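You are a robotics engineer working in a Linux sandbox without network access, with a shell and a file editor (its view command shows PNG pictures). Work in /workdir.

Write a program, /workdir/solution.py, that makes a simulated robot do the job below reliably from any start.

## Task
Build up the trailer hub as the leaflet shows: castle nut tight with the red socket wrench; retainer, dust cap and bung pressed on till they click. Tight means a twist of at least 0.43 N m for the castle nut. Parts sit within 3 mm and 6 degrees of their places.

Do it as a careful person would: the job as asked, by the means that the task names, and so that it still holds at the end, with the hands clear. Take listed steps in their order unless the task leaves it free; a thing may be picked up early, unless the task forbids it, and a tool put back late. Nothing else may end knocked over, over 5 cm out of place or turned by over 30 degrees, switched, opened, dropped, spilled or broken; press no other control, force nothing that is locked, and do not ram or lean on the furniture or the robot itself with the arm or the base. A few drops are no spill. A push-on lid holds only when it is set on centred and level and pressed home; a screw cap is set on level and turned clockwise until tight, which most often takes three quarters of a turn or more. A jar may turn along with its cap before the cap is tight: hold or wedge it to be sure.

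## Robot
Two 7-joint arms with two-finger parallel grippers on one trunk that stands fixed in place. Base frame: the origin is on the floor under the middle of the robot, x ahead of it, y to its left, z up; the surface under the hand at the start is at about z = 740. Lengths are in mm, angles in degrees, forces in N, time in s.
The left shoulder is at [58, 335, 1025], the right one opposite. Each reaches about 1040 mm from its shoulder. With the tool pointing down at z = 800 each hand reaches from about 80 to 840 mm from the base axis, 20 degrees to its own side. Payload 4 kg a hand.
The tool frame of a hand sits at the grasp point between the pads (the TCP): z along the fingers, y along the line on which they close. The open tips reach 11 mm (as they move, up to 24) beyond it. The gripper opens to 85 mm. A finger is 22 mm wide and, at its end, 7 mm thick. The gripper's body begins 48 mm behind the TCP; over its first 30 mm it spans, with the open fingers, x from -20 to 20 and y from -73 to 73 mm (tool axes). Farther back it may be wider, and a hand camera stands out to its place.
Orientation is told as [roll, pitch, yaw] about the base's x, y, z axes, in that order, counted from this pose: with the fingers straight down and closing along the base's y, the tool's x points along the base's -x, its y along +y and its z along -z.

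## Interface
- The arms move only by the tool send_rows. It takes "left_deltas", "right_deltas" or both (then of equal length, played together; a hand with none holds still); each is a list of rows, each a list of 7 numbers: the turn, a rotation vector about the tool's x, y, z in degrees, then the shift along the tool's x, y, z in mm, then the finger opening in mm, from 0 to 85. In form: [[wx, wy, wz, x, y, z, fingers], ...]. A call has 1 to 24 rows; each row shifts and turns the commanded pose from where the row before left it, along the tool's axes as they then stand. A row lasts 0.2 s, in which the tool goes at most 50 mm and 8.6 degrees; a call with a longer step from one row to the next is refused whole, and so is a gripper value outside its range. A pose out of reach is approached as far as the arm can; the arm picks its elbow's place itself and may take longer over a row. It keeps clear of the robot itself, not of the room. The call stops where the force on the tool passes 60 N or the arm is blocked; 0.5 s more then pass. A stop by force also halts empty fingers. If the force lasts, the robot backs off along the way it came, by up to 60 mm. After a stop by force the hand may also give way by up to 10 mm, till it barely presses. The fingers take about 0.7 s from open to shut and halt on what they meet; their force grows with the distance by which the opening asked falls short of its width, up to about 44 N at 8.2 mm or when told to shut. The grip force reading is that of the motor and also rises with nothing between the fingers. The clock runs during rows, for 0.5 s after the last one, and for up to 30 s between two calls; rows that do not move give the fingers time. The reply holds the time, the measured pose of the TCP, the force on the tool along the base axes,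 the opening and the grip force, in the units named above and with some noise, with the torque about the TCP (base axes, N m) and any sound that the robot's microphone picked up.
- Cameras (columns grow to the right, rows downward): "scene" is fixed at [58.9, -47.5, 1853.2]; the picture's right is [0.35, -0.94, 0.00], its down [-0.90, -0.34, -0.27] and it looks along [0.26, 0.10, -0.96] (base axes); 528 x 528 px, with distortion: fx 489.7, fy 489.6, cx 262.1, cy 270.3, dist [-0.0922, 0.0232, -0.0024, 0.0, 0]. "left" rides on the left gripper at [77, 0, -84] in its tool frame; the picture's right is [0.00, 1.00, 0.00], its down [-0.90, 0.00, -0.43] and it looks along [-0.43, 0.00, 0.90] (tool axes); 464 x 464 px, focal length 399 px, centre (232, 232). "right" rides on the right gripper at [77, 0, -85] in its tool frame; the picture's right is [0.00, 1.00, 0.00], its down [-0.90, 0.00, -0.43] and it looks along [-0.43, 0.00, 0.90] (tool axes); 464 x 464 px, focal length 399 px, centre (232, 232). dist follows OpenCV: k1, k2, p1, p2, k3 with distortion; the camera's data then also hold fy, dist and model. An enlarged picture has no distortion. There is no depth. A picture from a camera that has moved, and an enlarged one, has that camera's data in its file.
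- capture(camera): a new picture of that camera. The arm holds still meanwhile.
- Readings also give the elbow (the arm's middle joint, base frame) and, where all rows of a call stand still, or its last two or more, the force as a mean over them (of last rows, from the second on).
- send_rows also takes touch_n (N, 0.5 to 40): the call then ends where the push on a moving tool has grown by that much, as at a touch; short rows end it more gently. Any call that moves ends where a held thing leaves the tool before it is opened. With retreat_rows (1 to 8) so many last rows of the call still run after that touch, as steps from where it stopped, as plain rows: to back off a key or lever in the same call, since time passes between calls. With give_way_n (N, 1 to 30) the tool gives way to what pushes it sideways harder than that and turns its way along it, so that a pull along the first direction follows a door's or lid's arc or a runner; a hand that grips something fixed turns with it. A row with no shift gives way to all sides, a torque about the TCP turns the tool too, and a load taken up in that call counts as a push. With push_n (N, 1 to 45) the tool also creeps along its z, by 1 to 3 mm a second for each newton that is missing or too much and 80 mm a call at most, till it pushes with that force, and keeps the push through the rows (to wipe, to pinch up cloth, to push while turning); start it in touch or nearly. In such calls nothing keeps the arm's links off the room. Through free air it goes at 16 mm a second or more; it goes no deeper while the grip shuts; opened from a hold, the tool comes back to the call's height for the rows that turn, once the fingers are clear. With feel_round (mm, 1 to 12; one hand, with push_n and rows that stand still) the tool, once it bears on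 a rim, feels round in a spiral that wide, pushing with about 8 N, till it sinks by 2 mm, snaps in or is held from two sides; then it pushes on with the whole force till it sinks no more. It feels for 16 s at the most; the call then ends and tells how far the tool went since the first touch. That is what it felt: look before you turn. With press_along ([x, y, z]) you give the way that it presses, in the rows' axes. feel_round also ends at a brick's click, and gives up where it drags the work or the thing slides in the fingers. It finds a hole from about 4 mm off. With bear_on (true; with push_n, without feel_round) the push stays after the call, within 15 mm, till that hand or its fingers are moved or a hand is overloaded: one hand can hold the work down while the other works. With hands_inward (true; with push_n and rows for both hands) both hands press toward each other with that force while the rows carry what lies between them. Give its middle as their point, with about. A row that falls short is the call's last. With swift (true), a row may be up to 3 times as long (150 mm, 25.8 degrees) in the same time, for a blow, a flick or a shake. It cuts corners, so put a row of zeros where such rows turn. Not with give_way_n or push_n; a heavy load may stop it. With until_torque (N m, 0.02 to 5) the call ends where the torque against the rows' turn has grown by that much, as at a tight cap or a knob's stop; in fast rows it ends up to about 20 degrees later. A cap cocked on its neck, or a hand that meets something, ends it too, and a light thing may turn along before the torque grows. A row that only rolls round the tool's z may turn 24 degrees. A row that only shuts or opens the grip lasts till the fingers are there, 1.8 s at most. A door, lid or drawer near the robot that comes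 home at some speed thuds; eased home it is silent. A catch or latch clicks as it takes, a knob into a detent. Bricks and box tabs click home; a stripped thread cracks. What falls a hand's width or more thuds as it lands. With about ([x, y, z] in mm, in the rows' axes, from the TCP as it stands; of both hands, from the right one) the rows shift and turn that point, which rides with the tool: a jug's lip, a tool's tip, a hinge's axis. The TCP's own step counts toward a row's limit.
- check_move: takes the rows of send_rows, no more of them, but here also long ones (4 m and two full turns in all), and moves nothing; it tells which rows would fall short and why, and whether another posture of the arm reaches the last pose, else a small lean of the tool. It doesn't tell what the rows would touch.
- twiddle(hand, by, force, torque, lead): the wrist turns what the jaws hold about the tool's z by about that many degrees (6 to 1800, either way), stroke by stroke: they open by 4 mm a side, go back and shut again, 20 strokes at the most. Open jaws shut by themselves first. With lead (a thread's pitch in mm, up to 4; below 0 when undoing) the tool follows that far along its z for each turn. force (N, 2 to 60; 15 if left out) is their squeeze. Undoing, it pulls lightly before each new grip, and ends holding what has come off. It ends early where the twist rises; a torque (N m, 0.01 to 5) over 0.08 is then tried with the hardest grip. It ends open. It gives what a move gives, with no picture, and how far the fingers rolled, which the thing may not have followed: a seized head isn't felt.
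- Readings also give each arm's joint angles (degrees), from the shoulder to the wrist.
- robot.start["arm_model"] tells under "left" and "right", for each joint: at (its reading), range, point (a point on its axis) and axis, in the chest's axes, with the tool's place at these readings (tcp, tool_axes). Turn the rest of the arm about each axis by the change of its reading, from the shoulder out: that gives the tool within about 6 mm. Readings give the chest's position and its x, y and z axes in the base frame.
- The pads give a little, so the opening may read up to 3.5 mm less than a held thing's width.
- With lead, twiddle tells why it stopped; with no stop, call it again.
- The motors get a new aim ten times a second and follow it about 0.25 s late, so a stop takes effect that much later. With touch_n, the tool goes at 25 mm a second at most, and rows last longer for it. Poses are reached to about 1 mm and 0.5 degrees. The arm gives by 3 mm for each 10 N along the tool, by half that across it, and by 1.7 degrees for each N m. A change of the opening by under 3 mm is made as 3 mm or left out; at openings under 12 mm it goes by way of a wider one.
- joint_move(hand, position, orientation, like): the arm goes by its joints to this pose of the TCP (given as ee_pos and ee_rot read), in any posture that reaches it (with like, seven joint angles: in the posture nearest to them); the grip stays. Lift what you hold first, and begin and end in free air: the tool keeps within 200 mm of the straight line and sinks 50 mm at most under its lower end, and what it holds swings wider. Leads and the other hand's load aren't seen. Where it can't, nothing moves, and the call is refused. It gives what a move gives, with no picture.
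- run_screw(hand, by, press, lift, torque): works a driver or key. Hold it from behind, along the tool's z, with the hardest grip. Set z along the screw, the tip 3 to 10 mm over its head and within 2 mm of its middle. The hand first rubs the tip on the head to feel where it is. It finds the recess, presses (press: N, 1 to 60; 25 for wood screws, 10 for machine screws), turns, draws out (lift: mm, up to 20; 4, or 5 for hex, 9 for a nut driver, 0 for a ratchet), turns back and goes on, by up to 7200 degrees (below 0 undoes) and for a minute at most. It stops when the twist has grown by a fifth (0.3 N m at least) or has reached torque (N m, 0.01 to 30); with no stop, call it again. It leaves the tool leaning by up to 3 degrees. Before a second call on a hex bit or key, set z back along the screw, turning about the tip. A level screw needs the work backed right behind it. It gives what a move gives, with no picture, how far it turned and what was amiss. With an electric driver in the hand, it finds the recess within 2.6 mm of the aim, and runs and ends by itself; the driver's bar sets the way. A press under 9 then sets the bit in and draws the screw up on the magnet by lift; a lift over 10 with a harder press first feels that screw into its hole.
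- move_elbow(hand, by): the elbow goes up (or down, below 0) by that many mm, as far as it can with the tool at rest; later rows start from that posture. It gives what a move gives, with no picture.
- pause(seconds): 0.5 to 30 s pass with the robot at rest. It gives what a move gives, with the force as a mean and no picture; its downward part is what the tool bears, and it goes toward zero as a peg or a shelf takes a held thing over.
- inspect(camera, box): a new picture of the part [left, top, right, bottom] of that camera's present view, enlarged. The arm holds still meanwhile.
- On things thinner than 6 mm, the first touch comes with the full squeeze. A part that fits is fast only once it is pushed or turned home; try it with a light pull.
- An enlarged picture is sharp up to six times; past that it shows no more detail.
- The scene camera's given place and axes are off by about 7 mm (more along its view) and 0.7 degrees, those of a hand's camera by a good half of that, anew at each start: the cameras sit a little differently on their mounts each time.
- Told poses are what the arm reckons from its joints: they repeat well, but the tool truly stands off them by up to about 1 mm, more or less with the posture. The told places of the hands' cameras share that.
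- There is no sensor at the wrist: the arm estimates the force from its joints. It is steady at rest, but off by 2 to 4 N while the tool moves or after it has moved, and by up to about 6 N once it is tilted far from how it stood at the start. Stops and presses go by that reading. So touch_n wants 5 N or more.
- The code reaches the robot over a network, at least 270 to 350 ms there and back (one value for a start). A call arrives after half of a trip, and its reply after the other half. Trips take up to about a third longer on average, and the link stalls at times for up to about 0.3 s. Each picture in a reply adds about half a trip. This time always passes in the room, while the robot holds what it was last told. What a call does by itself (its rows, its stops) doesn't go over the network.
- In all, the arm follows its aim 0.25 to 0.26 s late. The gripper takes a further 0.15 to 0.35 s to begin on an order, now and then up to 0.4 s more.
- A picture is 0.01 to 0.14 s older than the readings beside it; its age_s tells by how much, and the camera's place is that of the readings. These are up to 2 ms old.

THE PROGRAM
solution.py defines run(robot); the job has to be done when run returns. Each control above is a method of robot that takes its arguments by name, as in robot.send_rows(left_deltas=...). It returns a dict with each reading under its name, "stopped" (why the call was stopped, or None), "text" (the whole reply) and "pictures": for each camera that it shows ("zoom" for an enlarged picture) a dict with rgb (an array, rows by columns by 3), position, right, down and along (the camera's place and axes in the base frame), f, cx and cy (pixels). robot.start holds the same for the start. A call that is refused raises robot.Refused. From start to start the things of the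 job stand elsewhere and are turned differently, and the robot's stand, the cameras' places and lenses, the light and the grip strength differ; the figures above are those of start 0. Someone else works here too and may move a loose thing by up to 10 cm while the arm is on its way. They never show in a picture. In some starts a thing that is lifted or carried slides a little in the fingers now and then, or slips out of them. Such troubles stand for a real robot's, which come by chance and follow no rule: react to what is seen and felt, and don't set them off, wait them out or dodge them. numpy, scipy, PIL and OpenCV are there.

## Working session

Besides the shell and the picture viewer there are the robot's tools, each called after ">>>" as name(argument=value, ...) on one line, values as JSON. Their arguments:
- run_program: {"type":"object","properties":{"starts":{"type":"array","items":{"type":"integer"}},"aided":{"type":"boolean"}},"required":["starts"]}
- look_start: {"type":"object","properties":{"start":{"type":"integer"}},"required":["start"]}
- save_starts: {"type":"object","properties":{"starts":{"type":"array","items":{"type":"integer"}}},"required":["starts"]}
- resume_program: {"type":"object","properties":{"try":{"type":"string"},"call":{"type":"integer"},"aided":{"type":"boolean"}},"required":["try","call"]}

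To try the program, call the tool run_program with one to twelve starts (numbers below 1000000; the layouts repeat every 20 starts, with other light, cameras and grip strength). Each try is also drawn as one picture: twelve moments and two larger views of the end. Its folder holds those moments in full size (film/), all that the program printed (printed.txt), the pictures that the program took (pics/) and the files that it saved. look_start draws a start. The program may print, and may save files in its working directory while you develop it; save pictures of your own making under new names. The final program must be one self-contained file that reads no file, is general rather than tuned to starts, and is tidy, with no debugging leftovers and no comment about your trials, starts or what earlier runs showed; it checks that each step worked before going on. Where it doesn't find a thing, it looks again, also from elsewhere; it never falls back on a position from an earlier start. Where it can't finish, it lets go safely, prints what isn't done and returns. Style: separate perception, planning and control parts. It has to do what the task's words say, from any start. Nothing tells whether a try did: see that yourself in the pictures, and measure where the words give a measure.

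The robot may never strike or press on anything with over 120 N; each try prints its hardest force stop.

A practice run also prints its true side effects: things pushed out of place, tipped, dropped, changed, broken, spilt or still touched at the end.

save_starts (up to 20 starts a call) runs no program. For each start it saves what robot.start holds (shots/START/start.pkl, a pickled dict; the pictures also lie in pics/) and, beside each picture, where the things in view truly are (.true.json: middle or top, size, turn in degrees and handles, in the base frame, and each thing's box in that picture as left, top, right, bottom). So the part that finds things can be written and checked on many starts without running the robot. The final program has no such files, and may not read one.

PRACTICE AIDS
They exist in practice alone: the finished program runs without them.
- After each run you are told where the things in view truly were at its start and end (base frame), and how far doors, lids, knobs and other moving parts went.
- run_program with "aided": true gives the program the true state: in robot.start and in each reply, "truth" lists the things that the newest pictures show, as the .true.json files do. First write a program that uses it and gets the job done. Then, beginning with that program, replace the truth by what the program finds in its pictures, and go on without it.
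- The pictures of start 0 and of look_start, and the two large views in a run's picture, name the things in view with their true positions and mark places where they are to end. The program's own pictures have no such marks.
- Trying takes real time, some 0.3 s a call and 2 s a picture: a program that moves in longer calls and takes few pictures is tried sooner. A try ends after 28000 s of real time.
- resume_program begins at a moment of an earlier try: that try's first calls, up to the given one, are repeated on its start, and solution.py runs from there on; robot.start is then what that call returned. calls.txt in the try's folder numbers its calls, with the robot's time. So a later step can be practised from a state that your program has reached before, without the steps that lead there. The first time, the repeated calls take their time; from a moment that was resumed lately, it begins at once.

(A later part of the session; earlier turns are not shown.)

```bash
cd /workdir; sed -n 330,600p src/f_job.py; cat dev/x3.py dev/dbg.py dev/build.sh dev/res.py
```

```text
        carried = self.hold.carried_by(arm.pose)
        view = arm.look() if kind.height > 50 else arm.look_at(carried.top, kind.width / 2 + 10)
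        seen = locate_held(view.seen_from(arm.pose), self.hold, arm.opening)
        dbg('  hold', round(seen.match, 2), seen.pos - self.hold.pos, err(seen.carried_by(arm.pose)))
        if seen.match > GOOD_MATCH:
            self.hold = seen
        elif kind.squeeze and seen.match < 0.3:
            raise Slipped()

    def carry_to(self, pose):
        arm, scene = self.arm, self.scene
        obstacles = scene.obstacles(self.hold.kind)
        if any(kind not in scene.loose and kind is not self.hold.kind for kind in scene.wanted()):
            obstacles = np.vstack([obstacles, (*pose.pos[:2], TABLE_Z + WRENCH.height, 1000)])
        way = carrying_way(arm.reach, self.hold, arm.aim, pose, obstacles)
        dbg('  carry', [round(p.pos[2]) for p in way[::3]])
        steps = np.interp([self.hold.carried_by(pose).lowest - TABLE_Z for pose in way], (25, 70), (15, 35))
        if arm.follow(way, step=steps) or np.linalg.norm(arm.pose.pos - way[-1].pos) > 10:
            dbg('  carry fell short', arm.pose.pos, arm.joints)
            arm.travel(way[-1].at(max(way[-1].pos[2], TRAVEL_Z)))
            arm.move(way[-1], step=15.0)

    def let_go(self):
        """Open the fingers. Gives the place that the thing had in them."""
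        arm, thing = self.arm, self.hold.carried_by(self.arm.pose)
        self.hold, arm.carrying = None, False
        arm.set_fingers(thing.kind.width + 12)
        return thing.middle

    def set_down(self):
        """Lower the held thing till it touches, let it go and draw the hand back. Gives its place."""
        arm = self.arm
        drop = self.hold.carried_by(arm.pose).lowest - TABLE_Z + 8
        arm.feel_to(arm.aim.shifted(-drop * UP), touch=6.0, step=2.0)
        dbg('  set down', round(self.hold.carried_by(arm.pose).lowest - TABLE_Z, 1), arm.force)
        place = self.let_go()
        arm.move(arm.aim.shifted(-40 * arm.aim.rot[:, 2]), step=10.0)
        return place

    def put_back(self):
        """Stand the held thing where it was first taken from, turned as it was."""
        arm, home = self.arm, self.homes[self.hold.kind]
        yaw = arm.reach.nearest_yaw(home.pos, home.yaw - skew_of(self.hold), 360)
        self.carry_to(carrying_pose(self.hold, home.pos + CARRY_GAP * UP, yaw))
        self.check_hold()
        arm.settle(carrying_pose(self.hold, home.pos + 12 * UP, yaw), within=0.7)
        self.set_down()
        self.scene.loose[home.kind] = home
        arm.rise(step=15.0)

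    # ---- fitting things on the spindle

    @property
    def held_height(self):
        return self.hold.carried_by(self.arm.pose).pos[2] - TABLE_Z

    def lower_onto_spindle(self, yaw=None, roll=180.0):
        """Lower the held thing as far as it goes by itself, turned to `yaw` if that matters."""
        arm, kind = self.arm, self.hold.kind

        def over_spindle(gap):
            hand_yaw = arm.reach.pose(self.axis, roll).yaw
            if yaw is not None:
                period = NUT.period if kind is WRENCH else kind.period
                hand_yaw = arm.reach.nearest_yaw(self.axis, yaw - skew_of(self.hold), period, roll)
            return carrying_pose(self.hold, at_height(self.axis, self.scene.stack_top + gap), hand_yaw)

        self.carry_to(over_spindle(CARRY_GAP))
        for _ in range(3):
            self.check_hold()
            start = over_spindle(6)
            arm.settle(start)
            lowest = start.pos[2] - (self.held_height - kind.seat) - 4
            end = start.at(max(lowest, self.scene.spindle.top[2] - PALM_DEPTH))
            arm.feel_to(end)
            dbg('  lowered', round(self.held_height, 1), arm.pose.pos - start.pos, arm.force)
            for width in (2.0, 4.0):
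                if self.held_height > kind.entry:
                    arm.feel_for_hole(width)
                    arm.feel_to(arm.aim.at(end.pos[2]))
                    dbg('  felt', round(self.held_height, 1), arm.pose.pos - start.pos, arm.force)
            if self.held_height <= kind.entry:
                return
            arm.rise(start.pos[2] + 10, step=10.0)
        raise WontFit(f"the {kind.name} doesn't go onto the spindle")

    def see_on_spindle(self, kind):
        """Look at the part that was put on last."""
        arm = self.arm
        top = TABLE_Z + kind.seat + kind.height
        z = max(self.scene.stack_top, top) + 45
        arm.rise(z, step=15.0)
        arm.asked_opening = 85.0
        arm.move(Pose(at_height(self.axis, z), arm.aim.yaw))
        seen = locate_on_spindle(arm.look_at(at_height(self.axis, top + 5), kind.extent + 10), kind, self.axis)
        dbg('  seen', round(seen.match, 2), 'over seat', round(seen.pos[2] - TABLE_Z - kind.seat, 1), 'tilt', round(seen.tilt), err(seen))
        return seen

    def put_on(self, kind):
        """Get a part onto the spindle, also if it falls on the way."""
        for _ in range(7):
            try:
                self.take(kind)
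                self.arm.clicked = False
                if kind is NUT:
                    self.lower_onto_spindle(roll=self.arm.reach.wound_up)
                    self.start_nut()
                else:
                    self.lower_onto_spindle(self.scene.spindle.yaw + 45 if kind is HUB else None)
            except Slipped:
                dbg('  SLIPPED', self.arm.pose.pos, self.arm.opening)
            place = self.let_go()
            if apart(place, self.axis) < NEAR_SPINDLE:
                seen = self.see_on_spindle(kind)
                if seen.match > GOOD_MATCH and seen.pos[2] - TABLE_Z < kind.entry + 2:
                    return
            self.scene.fallen[kind] = place
        raise Trouble(f"the {kind.name} keeps falling")

    def press_home(self, kind, force):
        """Press a part down with the finger tips. Gives how far over its seat it ends."""
        arm = self.arm
        top = at_height(self.axis, TABLE_Z + kind.seat + kind.height)
        home = pressing_pose(arm.reach, kind, top)
        start = home.shifted(UP * (max(self.scene.stack_top - top[2], 0) + 12))
        arm.asked_opening = kind.press_opening
        arm.move(start)
        arm.settle(start)
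        arm.feel_to(home.shifted(-3 * UP), touch=6.0)
        left = arm.press(force, until_click=kind.clicks) - home.pos[2]
        arm.rise(start.pos[2], step=15.0)
        return left

    def seat(self, kind):
        """Press a part home, and see that it sits there."""
        for force in (kind.press_force, 46.0, 53.0, 53.0):
            left = self.press_home(kind, force)
            dbg('  left', round(left, 1))
            if self.arm.clicked if kind.clicks else left < SEAT_SLACK:
                seen = self.see_on_spindle(kind)
                if seen.match > FAIR_MATCH:
                    return seen
        raise Trouble(f"the {kind.name} doesn't go home")

    def start_nut(self):
        """Give the nut its first turn while it is still held level."""
        arm = self.arm
        arm.move(arm.aim.shifted(-0.5 * UP))
        arm.turn_about(self.hold.carried_by(arm.pose).pos, -arm.clockwise_room(), THREAD_PITCH)
        dbg('  started', round(self.held_height, 1), arm.force, arm.twist)

    def run_nut_down(self):
        """Turn the nut down its thread with the fingers, till it is about to meet the washer."""
        arm = self.arm
        for _ in range(6):
            seen = self.see_on_spindle(NUT)
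            gap = seen.pos[2] - TABLE_Z - NUT.seat
            if gap < SEAT_SLACK:
                return seen
            yaw = arm.reach.nearest_yaw(self.axis, seen.yaw - NUT.skew, NUT.period)
            pose = grasp_pose(Thing(NUT, at_height(self.axis, seen.pos[2])), yaw, 0.0)
            arm.asked_opening = NUT.width + 12
            arm.move(pose.shifted(25 * UP))
            arm.settle(pose.shifted(25 * UP))
            arm.feel_to(pose)
            arm.settle(pose)
            arm.twiddle(np.clip(360 * (gap - 1) / THREAD_PITCH, 180, 1080))
        raise Trouble("the castle nut doesn't run down its thread")

    def fit(self, kind):
        self.put_on(kind)
        seen = self.run_nut_down() if kind is NUT else self.seat(kind)
        self.scene.fitted.append(Thing(kind, at_height(self.axis, TABLE_Z + kind.seat), turn(UP * seen.yaw)))

    # ---- the wrench

    def pull_wrench(self):
        """Turn the wrench clockwise as far as the wrist goes, or till the nut is tight. Tells which."""
        arm = self.arm
        socket, idle = self.hold.carried_by(arm.pose).pos, arm.steady_twist()
        twist, nudges = 0.0, 0
        while arm.clockwise_room() > 3 and twist < TIGHT_TWIST:
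            if nudges:
                nudges -= 1
                arm.turn_about(socket, -1.0)
            elif arm.turn_about(socket, -min(arm.clockwise_room(), 19), turn_step=0.8,
                                until_torque=TIGHT_TWIST - twist):
                nudges = 4
            twist = arm.steady_twist() - idle
            dbg('  turned', round(arm.pose.yaw, 1), round(twist, 2), nudges)
        arm.turn_about(socket, 1.5 + 2.5 * max(twist, 0))
        dbg('  eased', round(arm.pose.yaw, 1), round(arm.twist - idle, 2), arm.force)
        return twist >= TIGHT_TWIST

    def work_wrench(self):
        """Set the held wrench on the nut and pull, stroke after stroke, till the nut is tight."""
        arm = self.arm
        for _ in range(4):
            if self.nut_is_tight:
                return
            self.lower_onto_spindle(self.nut_yaw, arm.reach.wound_up)
            arm.move(arm.aim.shifted(0.7 * UP))
            self.nut_is_tight = self.pull_wrench()
            self.nut_yaw = self.hold.carried_by(arm.pose).yaw - 2.0
            arm.rise(arm.pose.pos[2] + 40, step=8.0)
            self.check_hold()

    def wrench_is_home(self):
        home = self.homes[WRENCH]
        return locate(self.arm.look_at(home.top, WRENCH.extent + 15), home, 12).match > FAIR_MATCH

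    def tighten_nut(self):
        """Tighten the nut with the wrench, and stand the wrench where it was."""
        for _ in range(7):
            if WRENCH not in self.scene.fallen and not self.nut_is_tight:
                self.nut_yaw = self.see_on_spindle(NUT).yaw
            try:
                self.take(WRENCH)
                with suppress(WontFit):
                    self.work_wrench()
                self.put_back()
            except Slipped:
                dbg('  SLIPPED', self.arm.pose.pos, self.arm.opening)
                self.scene.fallen[WRENCH] = self.let_go()
                continue
            if not self.wrench_is_home():
                self.scene.fallen[WRENCH] = self.scene.loose.pop(WRENCH).pos
            elif self.nut_is_tight:
                return
        raise Trouble("the wrench can't be put back" if self.nut_is_tight else "the castle nut doesn't get tight")

    # ---- the whole

    def steps(self):
        """The steps of the leaflet, each with its name."""
        steps = [(f"fit the {kind.name}", partial(self.fit, kind)) for kind in PARTS]
        steps.insert(PARTS.index(NUT) + 1, ("tighten the castle nut and put the wrench back", self.tighten_nut))
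        return [("find the spindle", self.prepare), *steps]

    def stand_down(self, refused):
        """Put down whatever is held, and take both hands out of the way."""
        if self.hold is not None:
            for put_down in (self.put_back, self.set_down):
                with suppress(Trouble, refused):
                    put_down()
                    break
        if self.hold is not None:
            self.let_go()
        for arm in sorted(self.arms, key=lambda arm: arm is not self.arm):
            with suppress(Trouble, refused):
                arm.park()


def run(robot):
    job = Job(robot)
    steps = job.steps()
    try:
        while steps:
            dbg('==', steps[0][0])
            steps[0][1]()
            del steps[0]
        print("The hub is built up.")
    except (Trouble, robot.Refused) as trouble:
        dbg(traceback.format_exc())
        print(f"Stopped: {trouble}. Not done: {'; '.join(name for name, _ in steps)}.")
    job.stand_down(robot.Refused)
RNG = None; DROP = [False]
_way = carrying_way
def drop_on_way(job, pose):
    arm = job.arm; kind = job.hold.kind
    way = _way(arm.reach, job.hold, arm.aim, pose, job.scene.obstacles(kind))
    high = [i for i, p in enumerate(way) if job.hold.carried_by(p).lowest > 830 and apart(p.pos, job.axis) > 12]
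    i = int(RNG.choice(high))
    arm.follow(way[:i + 1], step=30.0)
    p = arm.aim.shifted(10 * UP); lean = RNG.uniform(-30, 45) * (0.3 if kind in (HUB, WRENCH) else 1)
    arm.move(arm.reach.eased(p.leaned(lean)) or p)
    dbg('DROP', kind.name, 'r', round(apart(arm.pose.pos, job.axis)), 'h', round(job.hold.carried_by(arm.pose).lowest - 740), 'lean', round(arm.pose.lean[1]))
    place = job.let_go(); job.scene.fallen[kind] = place
    arm.move(arm.reach.eased(Pose(arm.aim.pos + 20 * UP, arm.aim.yaw)) or arm.aim)
def cycle(job, kind):
    job.take(kind); arm = job.arm
    drop_on_way(job, carrying_pose(job.hold, at_height(job.axis, job.scene.stack_top + 20), arm.aim.yaw - arm.reach.azimuth(arm.aim.pos) + arm.reach.azimuth(job.axis)))
def late(job, kinds):
    for kind in kinds:
        dbg('==', kind.name); checkpoint(job, 'cycle_' + kind.name.replace(' ', '_'))
        try:
            cycle(job, kind); checkpoint(job, 'dropped_' + kind.name.replace(' ', '_')); t0 = CLOCK[0]
            job.take(kind); job.arm.look(); job.check_hold()
            dbg('RECOVERED', kind.name, round(CLOCK[0] - t0), tru(kind))
            job.put_back()
        except Trouble as e:
            dbg('FAILED', kind.name, repr(e), tru(kind)); print('FAILED', kind.name, repr(e))
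            if job.hold: job.let_go()
            job.arm.rise(); job.scene.fallen[kind] = job.scene.spindle.pos
def main(robot):
    global RNG
    RNG = np.random.default_rng(int(abs(robot.start['left_ee_pos'][0]) * 10) + 1)
    job = Job(robot); job.prepare()
    for kind in (SEAL, LARGE_BEARING, HUB, SMALL_BEARING):
        dbg('==', kind.name); cycle(job, kind); t0 = CLOCK[0]; job.fit(kind); dbg('RECOVERED', kind.name, round(CLOCK[0] - t0), tru(kind))
    late(job, (WASHER, NUT, RETAINER, CAP, BUNG, WRENCH))


# ---------------- development only
import pickle, traceback, io, base64, zlib
np.set_printoptions(precision=1, suppress=True, linewidth=220, legacy='1.25')
VERBOSE = False
TRUTH = {}; CLOCK = [0, 0]; LOG = []; CK = {}
OUT = io.StringIO()
def dbg(*a): print('%4.0f' % CLOCK[0], *[round(x, 2) if isinstance(x, float) else x for x in a], file=OUT)
def tru(kind):
    t = TRUTH.get(kind.name)
    return t and (t['centre'], t['yaw'], t['tilt'])
def err(thing):
    t = TRUTH.get(thing.kind.name)
    if not t: return ''
    e = thing.pos + thing.axis * thing.kind.height / 2 - t['centre']
    return 'e(%.1f %.1f %.1f%s t%d)' % (*e, ' y%.0f' % wrap(thing.yaw - t['yaw'] + 45 * (thing.kind is HUB), thing.kind.period) if thing.kind.period else '', t['tilt'])
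class Spy:
    def __init__(s, r): s.r = r; s.start = r.start; s.Refused = r.Refused
    def __getattr__(s, n):
        def f(**k):
            CLOCK[1] += 1
            r = getattr(s.r, n)(**k)
            CLOCK[0] = r.get('time', CLOCK[0])
            if r.get('pictures'):
                for t in r.get('truth', []): TRUTH[t['name']] = t
            h = [l for l in r.get('text', '').splitlines() if l.startswith('heard')]
            if h: dbg('   ', h)
            return r
        return f
def _rec(name):
    f = globals()[name]
    def g(view, *a):
        LOG.append((name, {k: v for k, v in view.__dict__.items() if k in ('rgb', 'focal', 'centre', 'pos', 'rot')},
                    [(x.kind.name, x.pos, x.rot) if isinstance(x, Thing) else x.name if isinstance(x, Kind) else x for x in a], dict(TRUTH), CLOCK[0]))
        return f(view, *a)
    globals()[name] = g
_rec('locate_held'); _rec('locate_on_spindle'); _rec('locate_fallen')
KINDS = {k.name: k for k in LOOSE + (SPINDLE,)}
def _enc(x):
    if isinstance(x, Kind): return ('#k', x.name)
    if isinstance(x, Thing): return ('#t', x.kind.name, x.pos, x.rot, x.match)
    if isinstance(x, dict): return {_enc(k): _enc(v) for k, v in x.items()}
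    if isinstance(x, list): return [_enc(v) for v in x]
    if isinstance(x, np.ndarray) and x.dtype == bool: return ('#b', x.shape, zlib.compress(np.packbits(x).tobytes()))
    return x
def _dec(x):
    if isinstance(x, tuple) and len(x) and isinstance(x[0], str) and x[0] == '#k': return KINDS[x[1]]
    if isinstance(x, tuple) and len(x) and isinstance(x[0], str) and x[0] == '#t': return Thing(KINDS[x[1]], *x[2:])
    if isinstance(x, tuple) and len(x) and isinstance(x[0], str) and x[0] == '#b': return np.unpackbits(np.frombuffer(zlib.decompress(x[2]), np.uint8))[:x[1][0] * x[1][1]].reshape(x[1]).astype(bool)
    if isinstance(x, dict): return {_dec(k): _dec(v) for k, v in x.items()}
    if isinstance(x, list): return [_dec(v) for v in x]
    return x
def checkpoint(job, label):
    while label in CK: label += '+'
    CK[label] = pickle.dumps(dict(call=CLOCK[1], t=CLOCK[0], scene=_enc(job.scene.__dict__), side=job.arm.side,
        job=_enc({k: v for k, v in job.__dict__.items() if k not in ('arms', 'arm', 'scene', 'robot')}),
        arms=[dict(correction=a.correction, asked_opening=a.asked_opening, carrying=a.carrying) for a in job.arms]))
def _ck(name):
    f = getattr(Job, name)
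    def g(job, *a, **k):
        kind = a[0] if a and isinstance(a[0], Kind) else job.hold.kind if job.hold else None
        checkpoint(job, name + ('_' + kind.name.replace(' ', '_') if kind else ''))
        return f(job, *a, **k)
    setattr(Job, name, g)
for _n in ('fit', 'tighten_nut', 'lower_onto_spindle', 'seat', 'run_nut_down', 'put_back', 'pull_wrench'): _ck(_n)
def restore(robot, blob):
    st = pickle.loads(base64.b64decode(blob)); CLOCK[1] = st['call']
    s = dict(robot.pause(seconds=0.5)); s['pictures'] = {}
    for side in ('left', 'right'): s['pictures'][side] = robot.capture(camera=side)['pictures'][side]
    robot.start = s
    job = Job(robot); job.arm = job.arms[st['side'] == 'right']
    job.scene.__dict__.update(_dec(st['scene'])); job.__dict__.update(_dec(st['job']))
    for a, d in zip(job.arms, st['arms']): a.__dict__.update(d)
    return job
main = run
def run(robot):
    try: main(Spy(robot))
    except Exception: print(traceback.format_exc()[-400:]); dbg(traceback.format_exc())
    open('dbg.txt', 'w').write(OUT.getvalue())
    pickle.dump(LOG, open('log.pkl', 'wb')); pickle.dump(CK, open('ck.pkl', 'wb'))
#!/bin/bash
# build.sh [extra dev file]
cd /workdir; cat src/[a-z]_*.py > /tmp/sol.py
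if [ -n "$1" ]; then cat /tmp/sol.py "$@" > solution.py; else cp /tmp/sol.py solution.py; fi
python3 -m py_compile solution.py
# res.py RUN [label [experiment.py]]: list checkpoints, or build a resuming solution.py
import sys, glob, pickle, base64, subprocess
d = glob.glob('/workdir/runs/%s*' % sys.argv[1])[0]; ck = pickle.load(open(d + '/ck.pkl', 'rb'))
if len(sys.argv) < 3:
    print([(k, pickle.loads(v)['call'], round(pickle.loads(v)['t'])) for k, v in ck.items()]); sys.exit()
v = ck[sys.argv[2]]
open('/tmp/blob.py', 'w').write('BLOB = %r\ndef main(robot): exp(restore(robot, BLOB))\n' % base64.b64encode(v))
subprocess.run(['/workdir/dev/build.sh', 'dev/dbg.py', '/tmp/blob.py', sys.argv[3] if len(sys.argv) > 3 else 'dev/x1.py'])
print(d, 'call', pickle.loads(v)['call'], 't', pickle.loads(v)['t'])
```

```bash
cd /workdir; cp -r src /tmp/src_v3; dev/build.sh dev/dbg.py dev/x3.py; nproc; free -g; cat /tmp/t.py
```

```text
2
               total        used        free      shared  buff/cache   available
Mem:               3           0           3           0           0           3
Swap:              0           0           0
import sys,json,time; sys.path.insert(0,'/workdir/dev')
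from logs import *
import sol
from PIL import Image
sol.dbg=print
def load(p):
    j=json.load(open(p[:-4]+'.json')); j['rgb']=np.array(Image.open(p).convert('RGB')); return j
import glob
top=table_top([View(load(p)) for p in sorted(glob.glob('/workdir/runs/039_start2/pics/*t.png')) if '/000' not in p][:8])
cv2.imwrite('/tmp/top.png',top.astype(np.uint8)*255)
sc=Scene(); sc.top=top; sc.spindle=Thing(SPINDLE,vec(430,50,740),turn(UP*0))
sc.fitted=[Thing(k,vec(430,50,740+k.seat),turn(UP*45)) for k in PARTS[:4]]
for k,p in ((NUT,(402,-62)),(RETAINER,(269,-192)),(BUNG,(481,-131)),(CAP,(303,-290))): sc.loose[k]=Thing(k,vec(*p,740))
sc.stand=np.array([(320,-90,740+z,r) for r,z in WASHER_STAND])
ims=[]
for n in ('333','335','338'):
    v=View(load('/workdir/runs/039_start2/pics/%s_left.png'%n))
    for place in spot_strays(v,WASHER,top,sc.lookalikes(WASHER)):
        t0=time.time(); fl=sc.floors(v,place,WASHER); f=locate_fallen(v,WASHER,place,fl); print(n,place,fl,round(f.match,2),f.middle,round(f.tilt),time.time()-t0)
        c=v.project(place).astype(int)*4; im=np.pad(draw(v,visible_edges(v,f),[f],464*4),((150,150),(150,150),(0,0))); ims.append(im[c[1]:c[1]+300,c[0]:c[0]+300].copy())
        if abs(f.middle[2]-839)<3:
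            ob=in_the_way(f,sc.obstacles(WASHER)); print(sorted([(round(m),round(clearance(p,WASHER.width,ob),1),round(p.yaw),p.pos) for m,p in grasp_choices(Reach(1),f,ob)],key=lambda x:-x[0])[:4])
sheet(ims,4,'/tmp/h.png')
```

>>> run_program(starts=[0,1,3], aided=true)

```text
start 0: the program ran to its end; ended at 3040 s after 1327 calls; force stops 0; side effects: axle washer on the floor; axle small was dropped, not set down; axle dust cap was dropped, not set down; axle body was dropped, not set down; axle large was dropped, not set down; picture: runs/040_start0/film.png
truly, at the start (base frame, mm): grease seal middle [604.0, 178.0, 744.0], turned 43.0 degrees; large bearing middle [652.0, 421.0, 747.0], turned 26.0 degrees; hub casting middle [384.0, 294.0, 775.0], turned -169.0 degrees; small bearing middle [601.0, 302.0, 747.0], turned -155.0 degrees; spindle washer middle [370.0, 10.0, 760.0], turned -90.0 degrees; castle nut middle [279.0, 25.0, 747.0], turned 102.0 degrees; nut retainer middle [296.0, -225.0, 746.0], turned 55.0 degrees; dust cap middle [341.0, 102.0, 759.0], turned -121.0 degrees; rubber bung middle [514.0, 10.0, 747.0], turned -176.0 degrees; red socket wrench middle [552.0, -115.0, 779.0], turned -115.0 degrees; trailer hub leaflet middle [779.0, 132.0, 873.0], turned -83.0 degrees
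truly, at the end (base frame, mm): hub casting middle [480.0, 150.0, 825.0], turned -180.0 degrees; small bearing middle [480.0, 150.0, 849.0], turned 119.0 degrees; castle nut middle [279.0, 25.0, 747.0], turned -18.0 degrees; nut retainer middle [296.0, -225.0, 746.0], turned 37.0 degrees; dust cap middle [342.0, 103.0, 759.0], turned 135.0 degrees; rubber bung middle [515.0, 9.0, 747.0], turned -85.0 degrees; red socket wrench middle [543.0, -118.0, 775.0], turned -120.0 degrees; trailer hub leaflet middle [785.0, 131.0, 873.0], turned -84.0 degrees
FAILED spindle washer Trouble("the spindle washer can't be grasped")
FAILED red socket wrench Trouble("the red socket wrench isn't to be seen")

start 1: the program ran to its end; ended at 1424 s after 578 calls; force stops 0; side effects: axle large on the floor; picture: runs/040_start1/film.png
truly, at the start (base frame, mm): grease seal middle [427.0, 334.0, 744.0], turned 51.0 degrees; large bearing middle [388.0, 157.0, 747.0], turned 66.0 degrees; hub casting middle [513.0, 179.0, 775.0], turned -5.0 degrees; small bearing middle [632.0, 407.0, 747.0], turned -15.0 degrees; spindle washer middle [470.0, -90.0, 760.0], turned -90.0 degrees; castle nut middle [719.0, 1.0, 747.0], turned 129.0 degrees; nut retainer middle [448.0, -8.0, 746.0], turned 52.0 degrees; dust cap middle [584.0, -230.0, 759.0], turned 29.0 degrees; rubber bung middle [516.0, -372.0, 747.0], turned 126.0 degrees
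truly, at the end (base frame, mm): grease seal middle [580.0, 50.0, 794.0], turned -38.0 degrees; large bearing middle [126.0, 432.0, 19.0], turned -81.0 degrees; hub casting middle [513.0, 179.0, 775.0], turned -5.0 degrees; small bearing middle [632.0, 407.0, 747.0], turned -15.0 degrees; spindle washer middle [470.0, -90.0, 760.0], turned -90.0 degrees; castle nut middle [722.0, -2.0, 747.0], turned 117.0 degrees; nut retainer middle [448.0, -8.0, 746.0], turned 52.0 degrees; dust cap middle [584.0, -230.0, 759.0], turned 29.0 degrees; red socket wrench middle [694.0, -319.0, 779.0], turned -114.0 degrees
ob, *a, **k)
  File "solution.py", line 1804, in fit
    self.put_on(kind)
    ~~~~~~~~~~~^^^^^^
  File "solution.py", line 1736, in put_on
    self.take(kind)
    ~~~~~~~~~^^^^^^
  File "solution.py", line 1592, in take
    thing = self.find(kind)
  File "solution.py", line 1545, in find
    raise Trouble(f"the {kind.name} isn't to be seen")
<run_path>.Trouble: the large bearing isn't to be seen

start 3: the program ran to its end; ended at 176 s after 80 calls; force stops 0; side effects: axle seal is still touched; picture: runs/040_start3/film.png
truly, at the start (base frame, mm): grease seal middle [371.0, 58.0, 744.0], turned 30.0 degrees; large bearing middle [605.0, 149.0, 747.0], turned -60.0 degrees; hub casting middle [461.0, 200.0, 775.0], turned 21.0 degrees; small bearing middle [483.0, 354.0, 747.0], turned -139.0 degrees; spindle washer middle [420.0, -140.0, 760.0], turned -90.0 degrees; castle nut middle [358.0, -87.0, 747.0], turned 48.0 degrees; nut retainer middle [510.0, -236.0, 746.0], turned 118.0 degrees; dust cap middle [386.0, -253.0, 759.0], turned 164.0 degrees; rubber bung middle [617.0, -194.0, 747.0], turned -100.0 degrees; red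 socket wrench middle [597.0, -336.0, 779.0], turned -107.0 degrees
truly, at the end (base frame, mm): grease seal middle [595.0, -187.0, 752.0], turned -174.0 degrees; large bearing middle [605.0, 149.0, 747.0], turned -60.0 degrees; hub casting middle [461.0, 200.0, 775.0], turned 21.0 degrees; small bearing middle [483.0, 354.0, 747.0], turned -139.0 degrees; spindle washer middle [420.0, -140.0, 760.0], turned -90.0 degrees; castle nut middle [358.0, -87.0, 747.0], turned 48.0 degrees; nut retainer middle [510.0, -236.0, 746.0], turned 118.0 degrees; dust cap middle [386.0, -253.0, 759.0], turned 164.0 degrees; rubber bung middle [619.0, -194.0, 747.0], turned -102.0 degrees; trailer hub leaflet middle [855.0, -12.0, 873.0], turned -76.0 degrees
ion.py", line 1736, in put_on
    self.take(kind)
    ~~~~~~~~~^^^^^^
  File "solution.py", line 1606, in take
    scene.fallen[kind] = self.lay_in_the_clear()
                         ~~~~~~~~~~~~~~~~~~~~~^^
  File "solution.py", line 1624, in lay_in_the_clear
    raise Trouble(f"there is no room to set the {kind.name} upright")
<run_path>.Trouble: there is no room to set the grease seal upright
```

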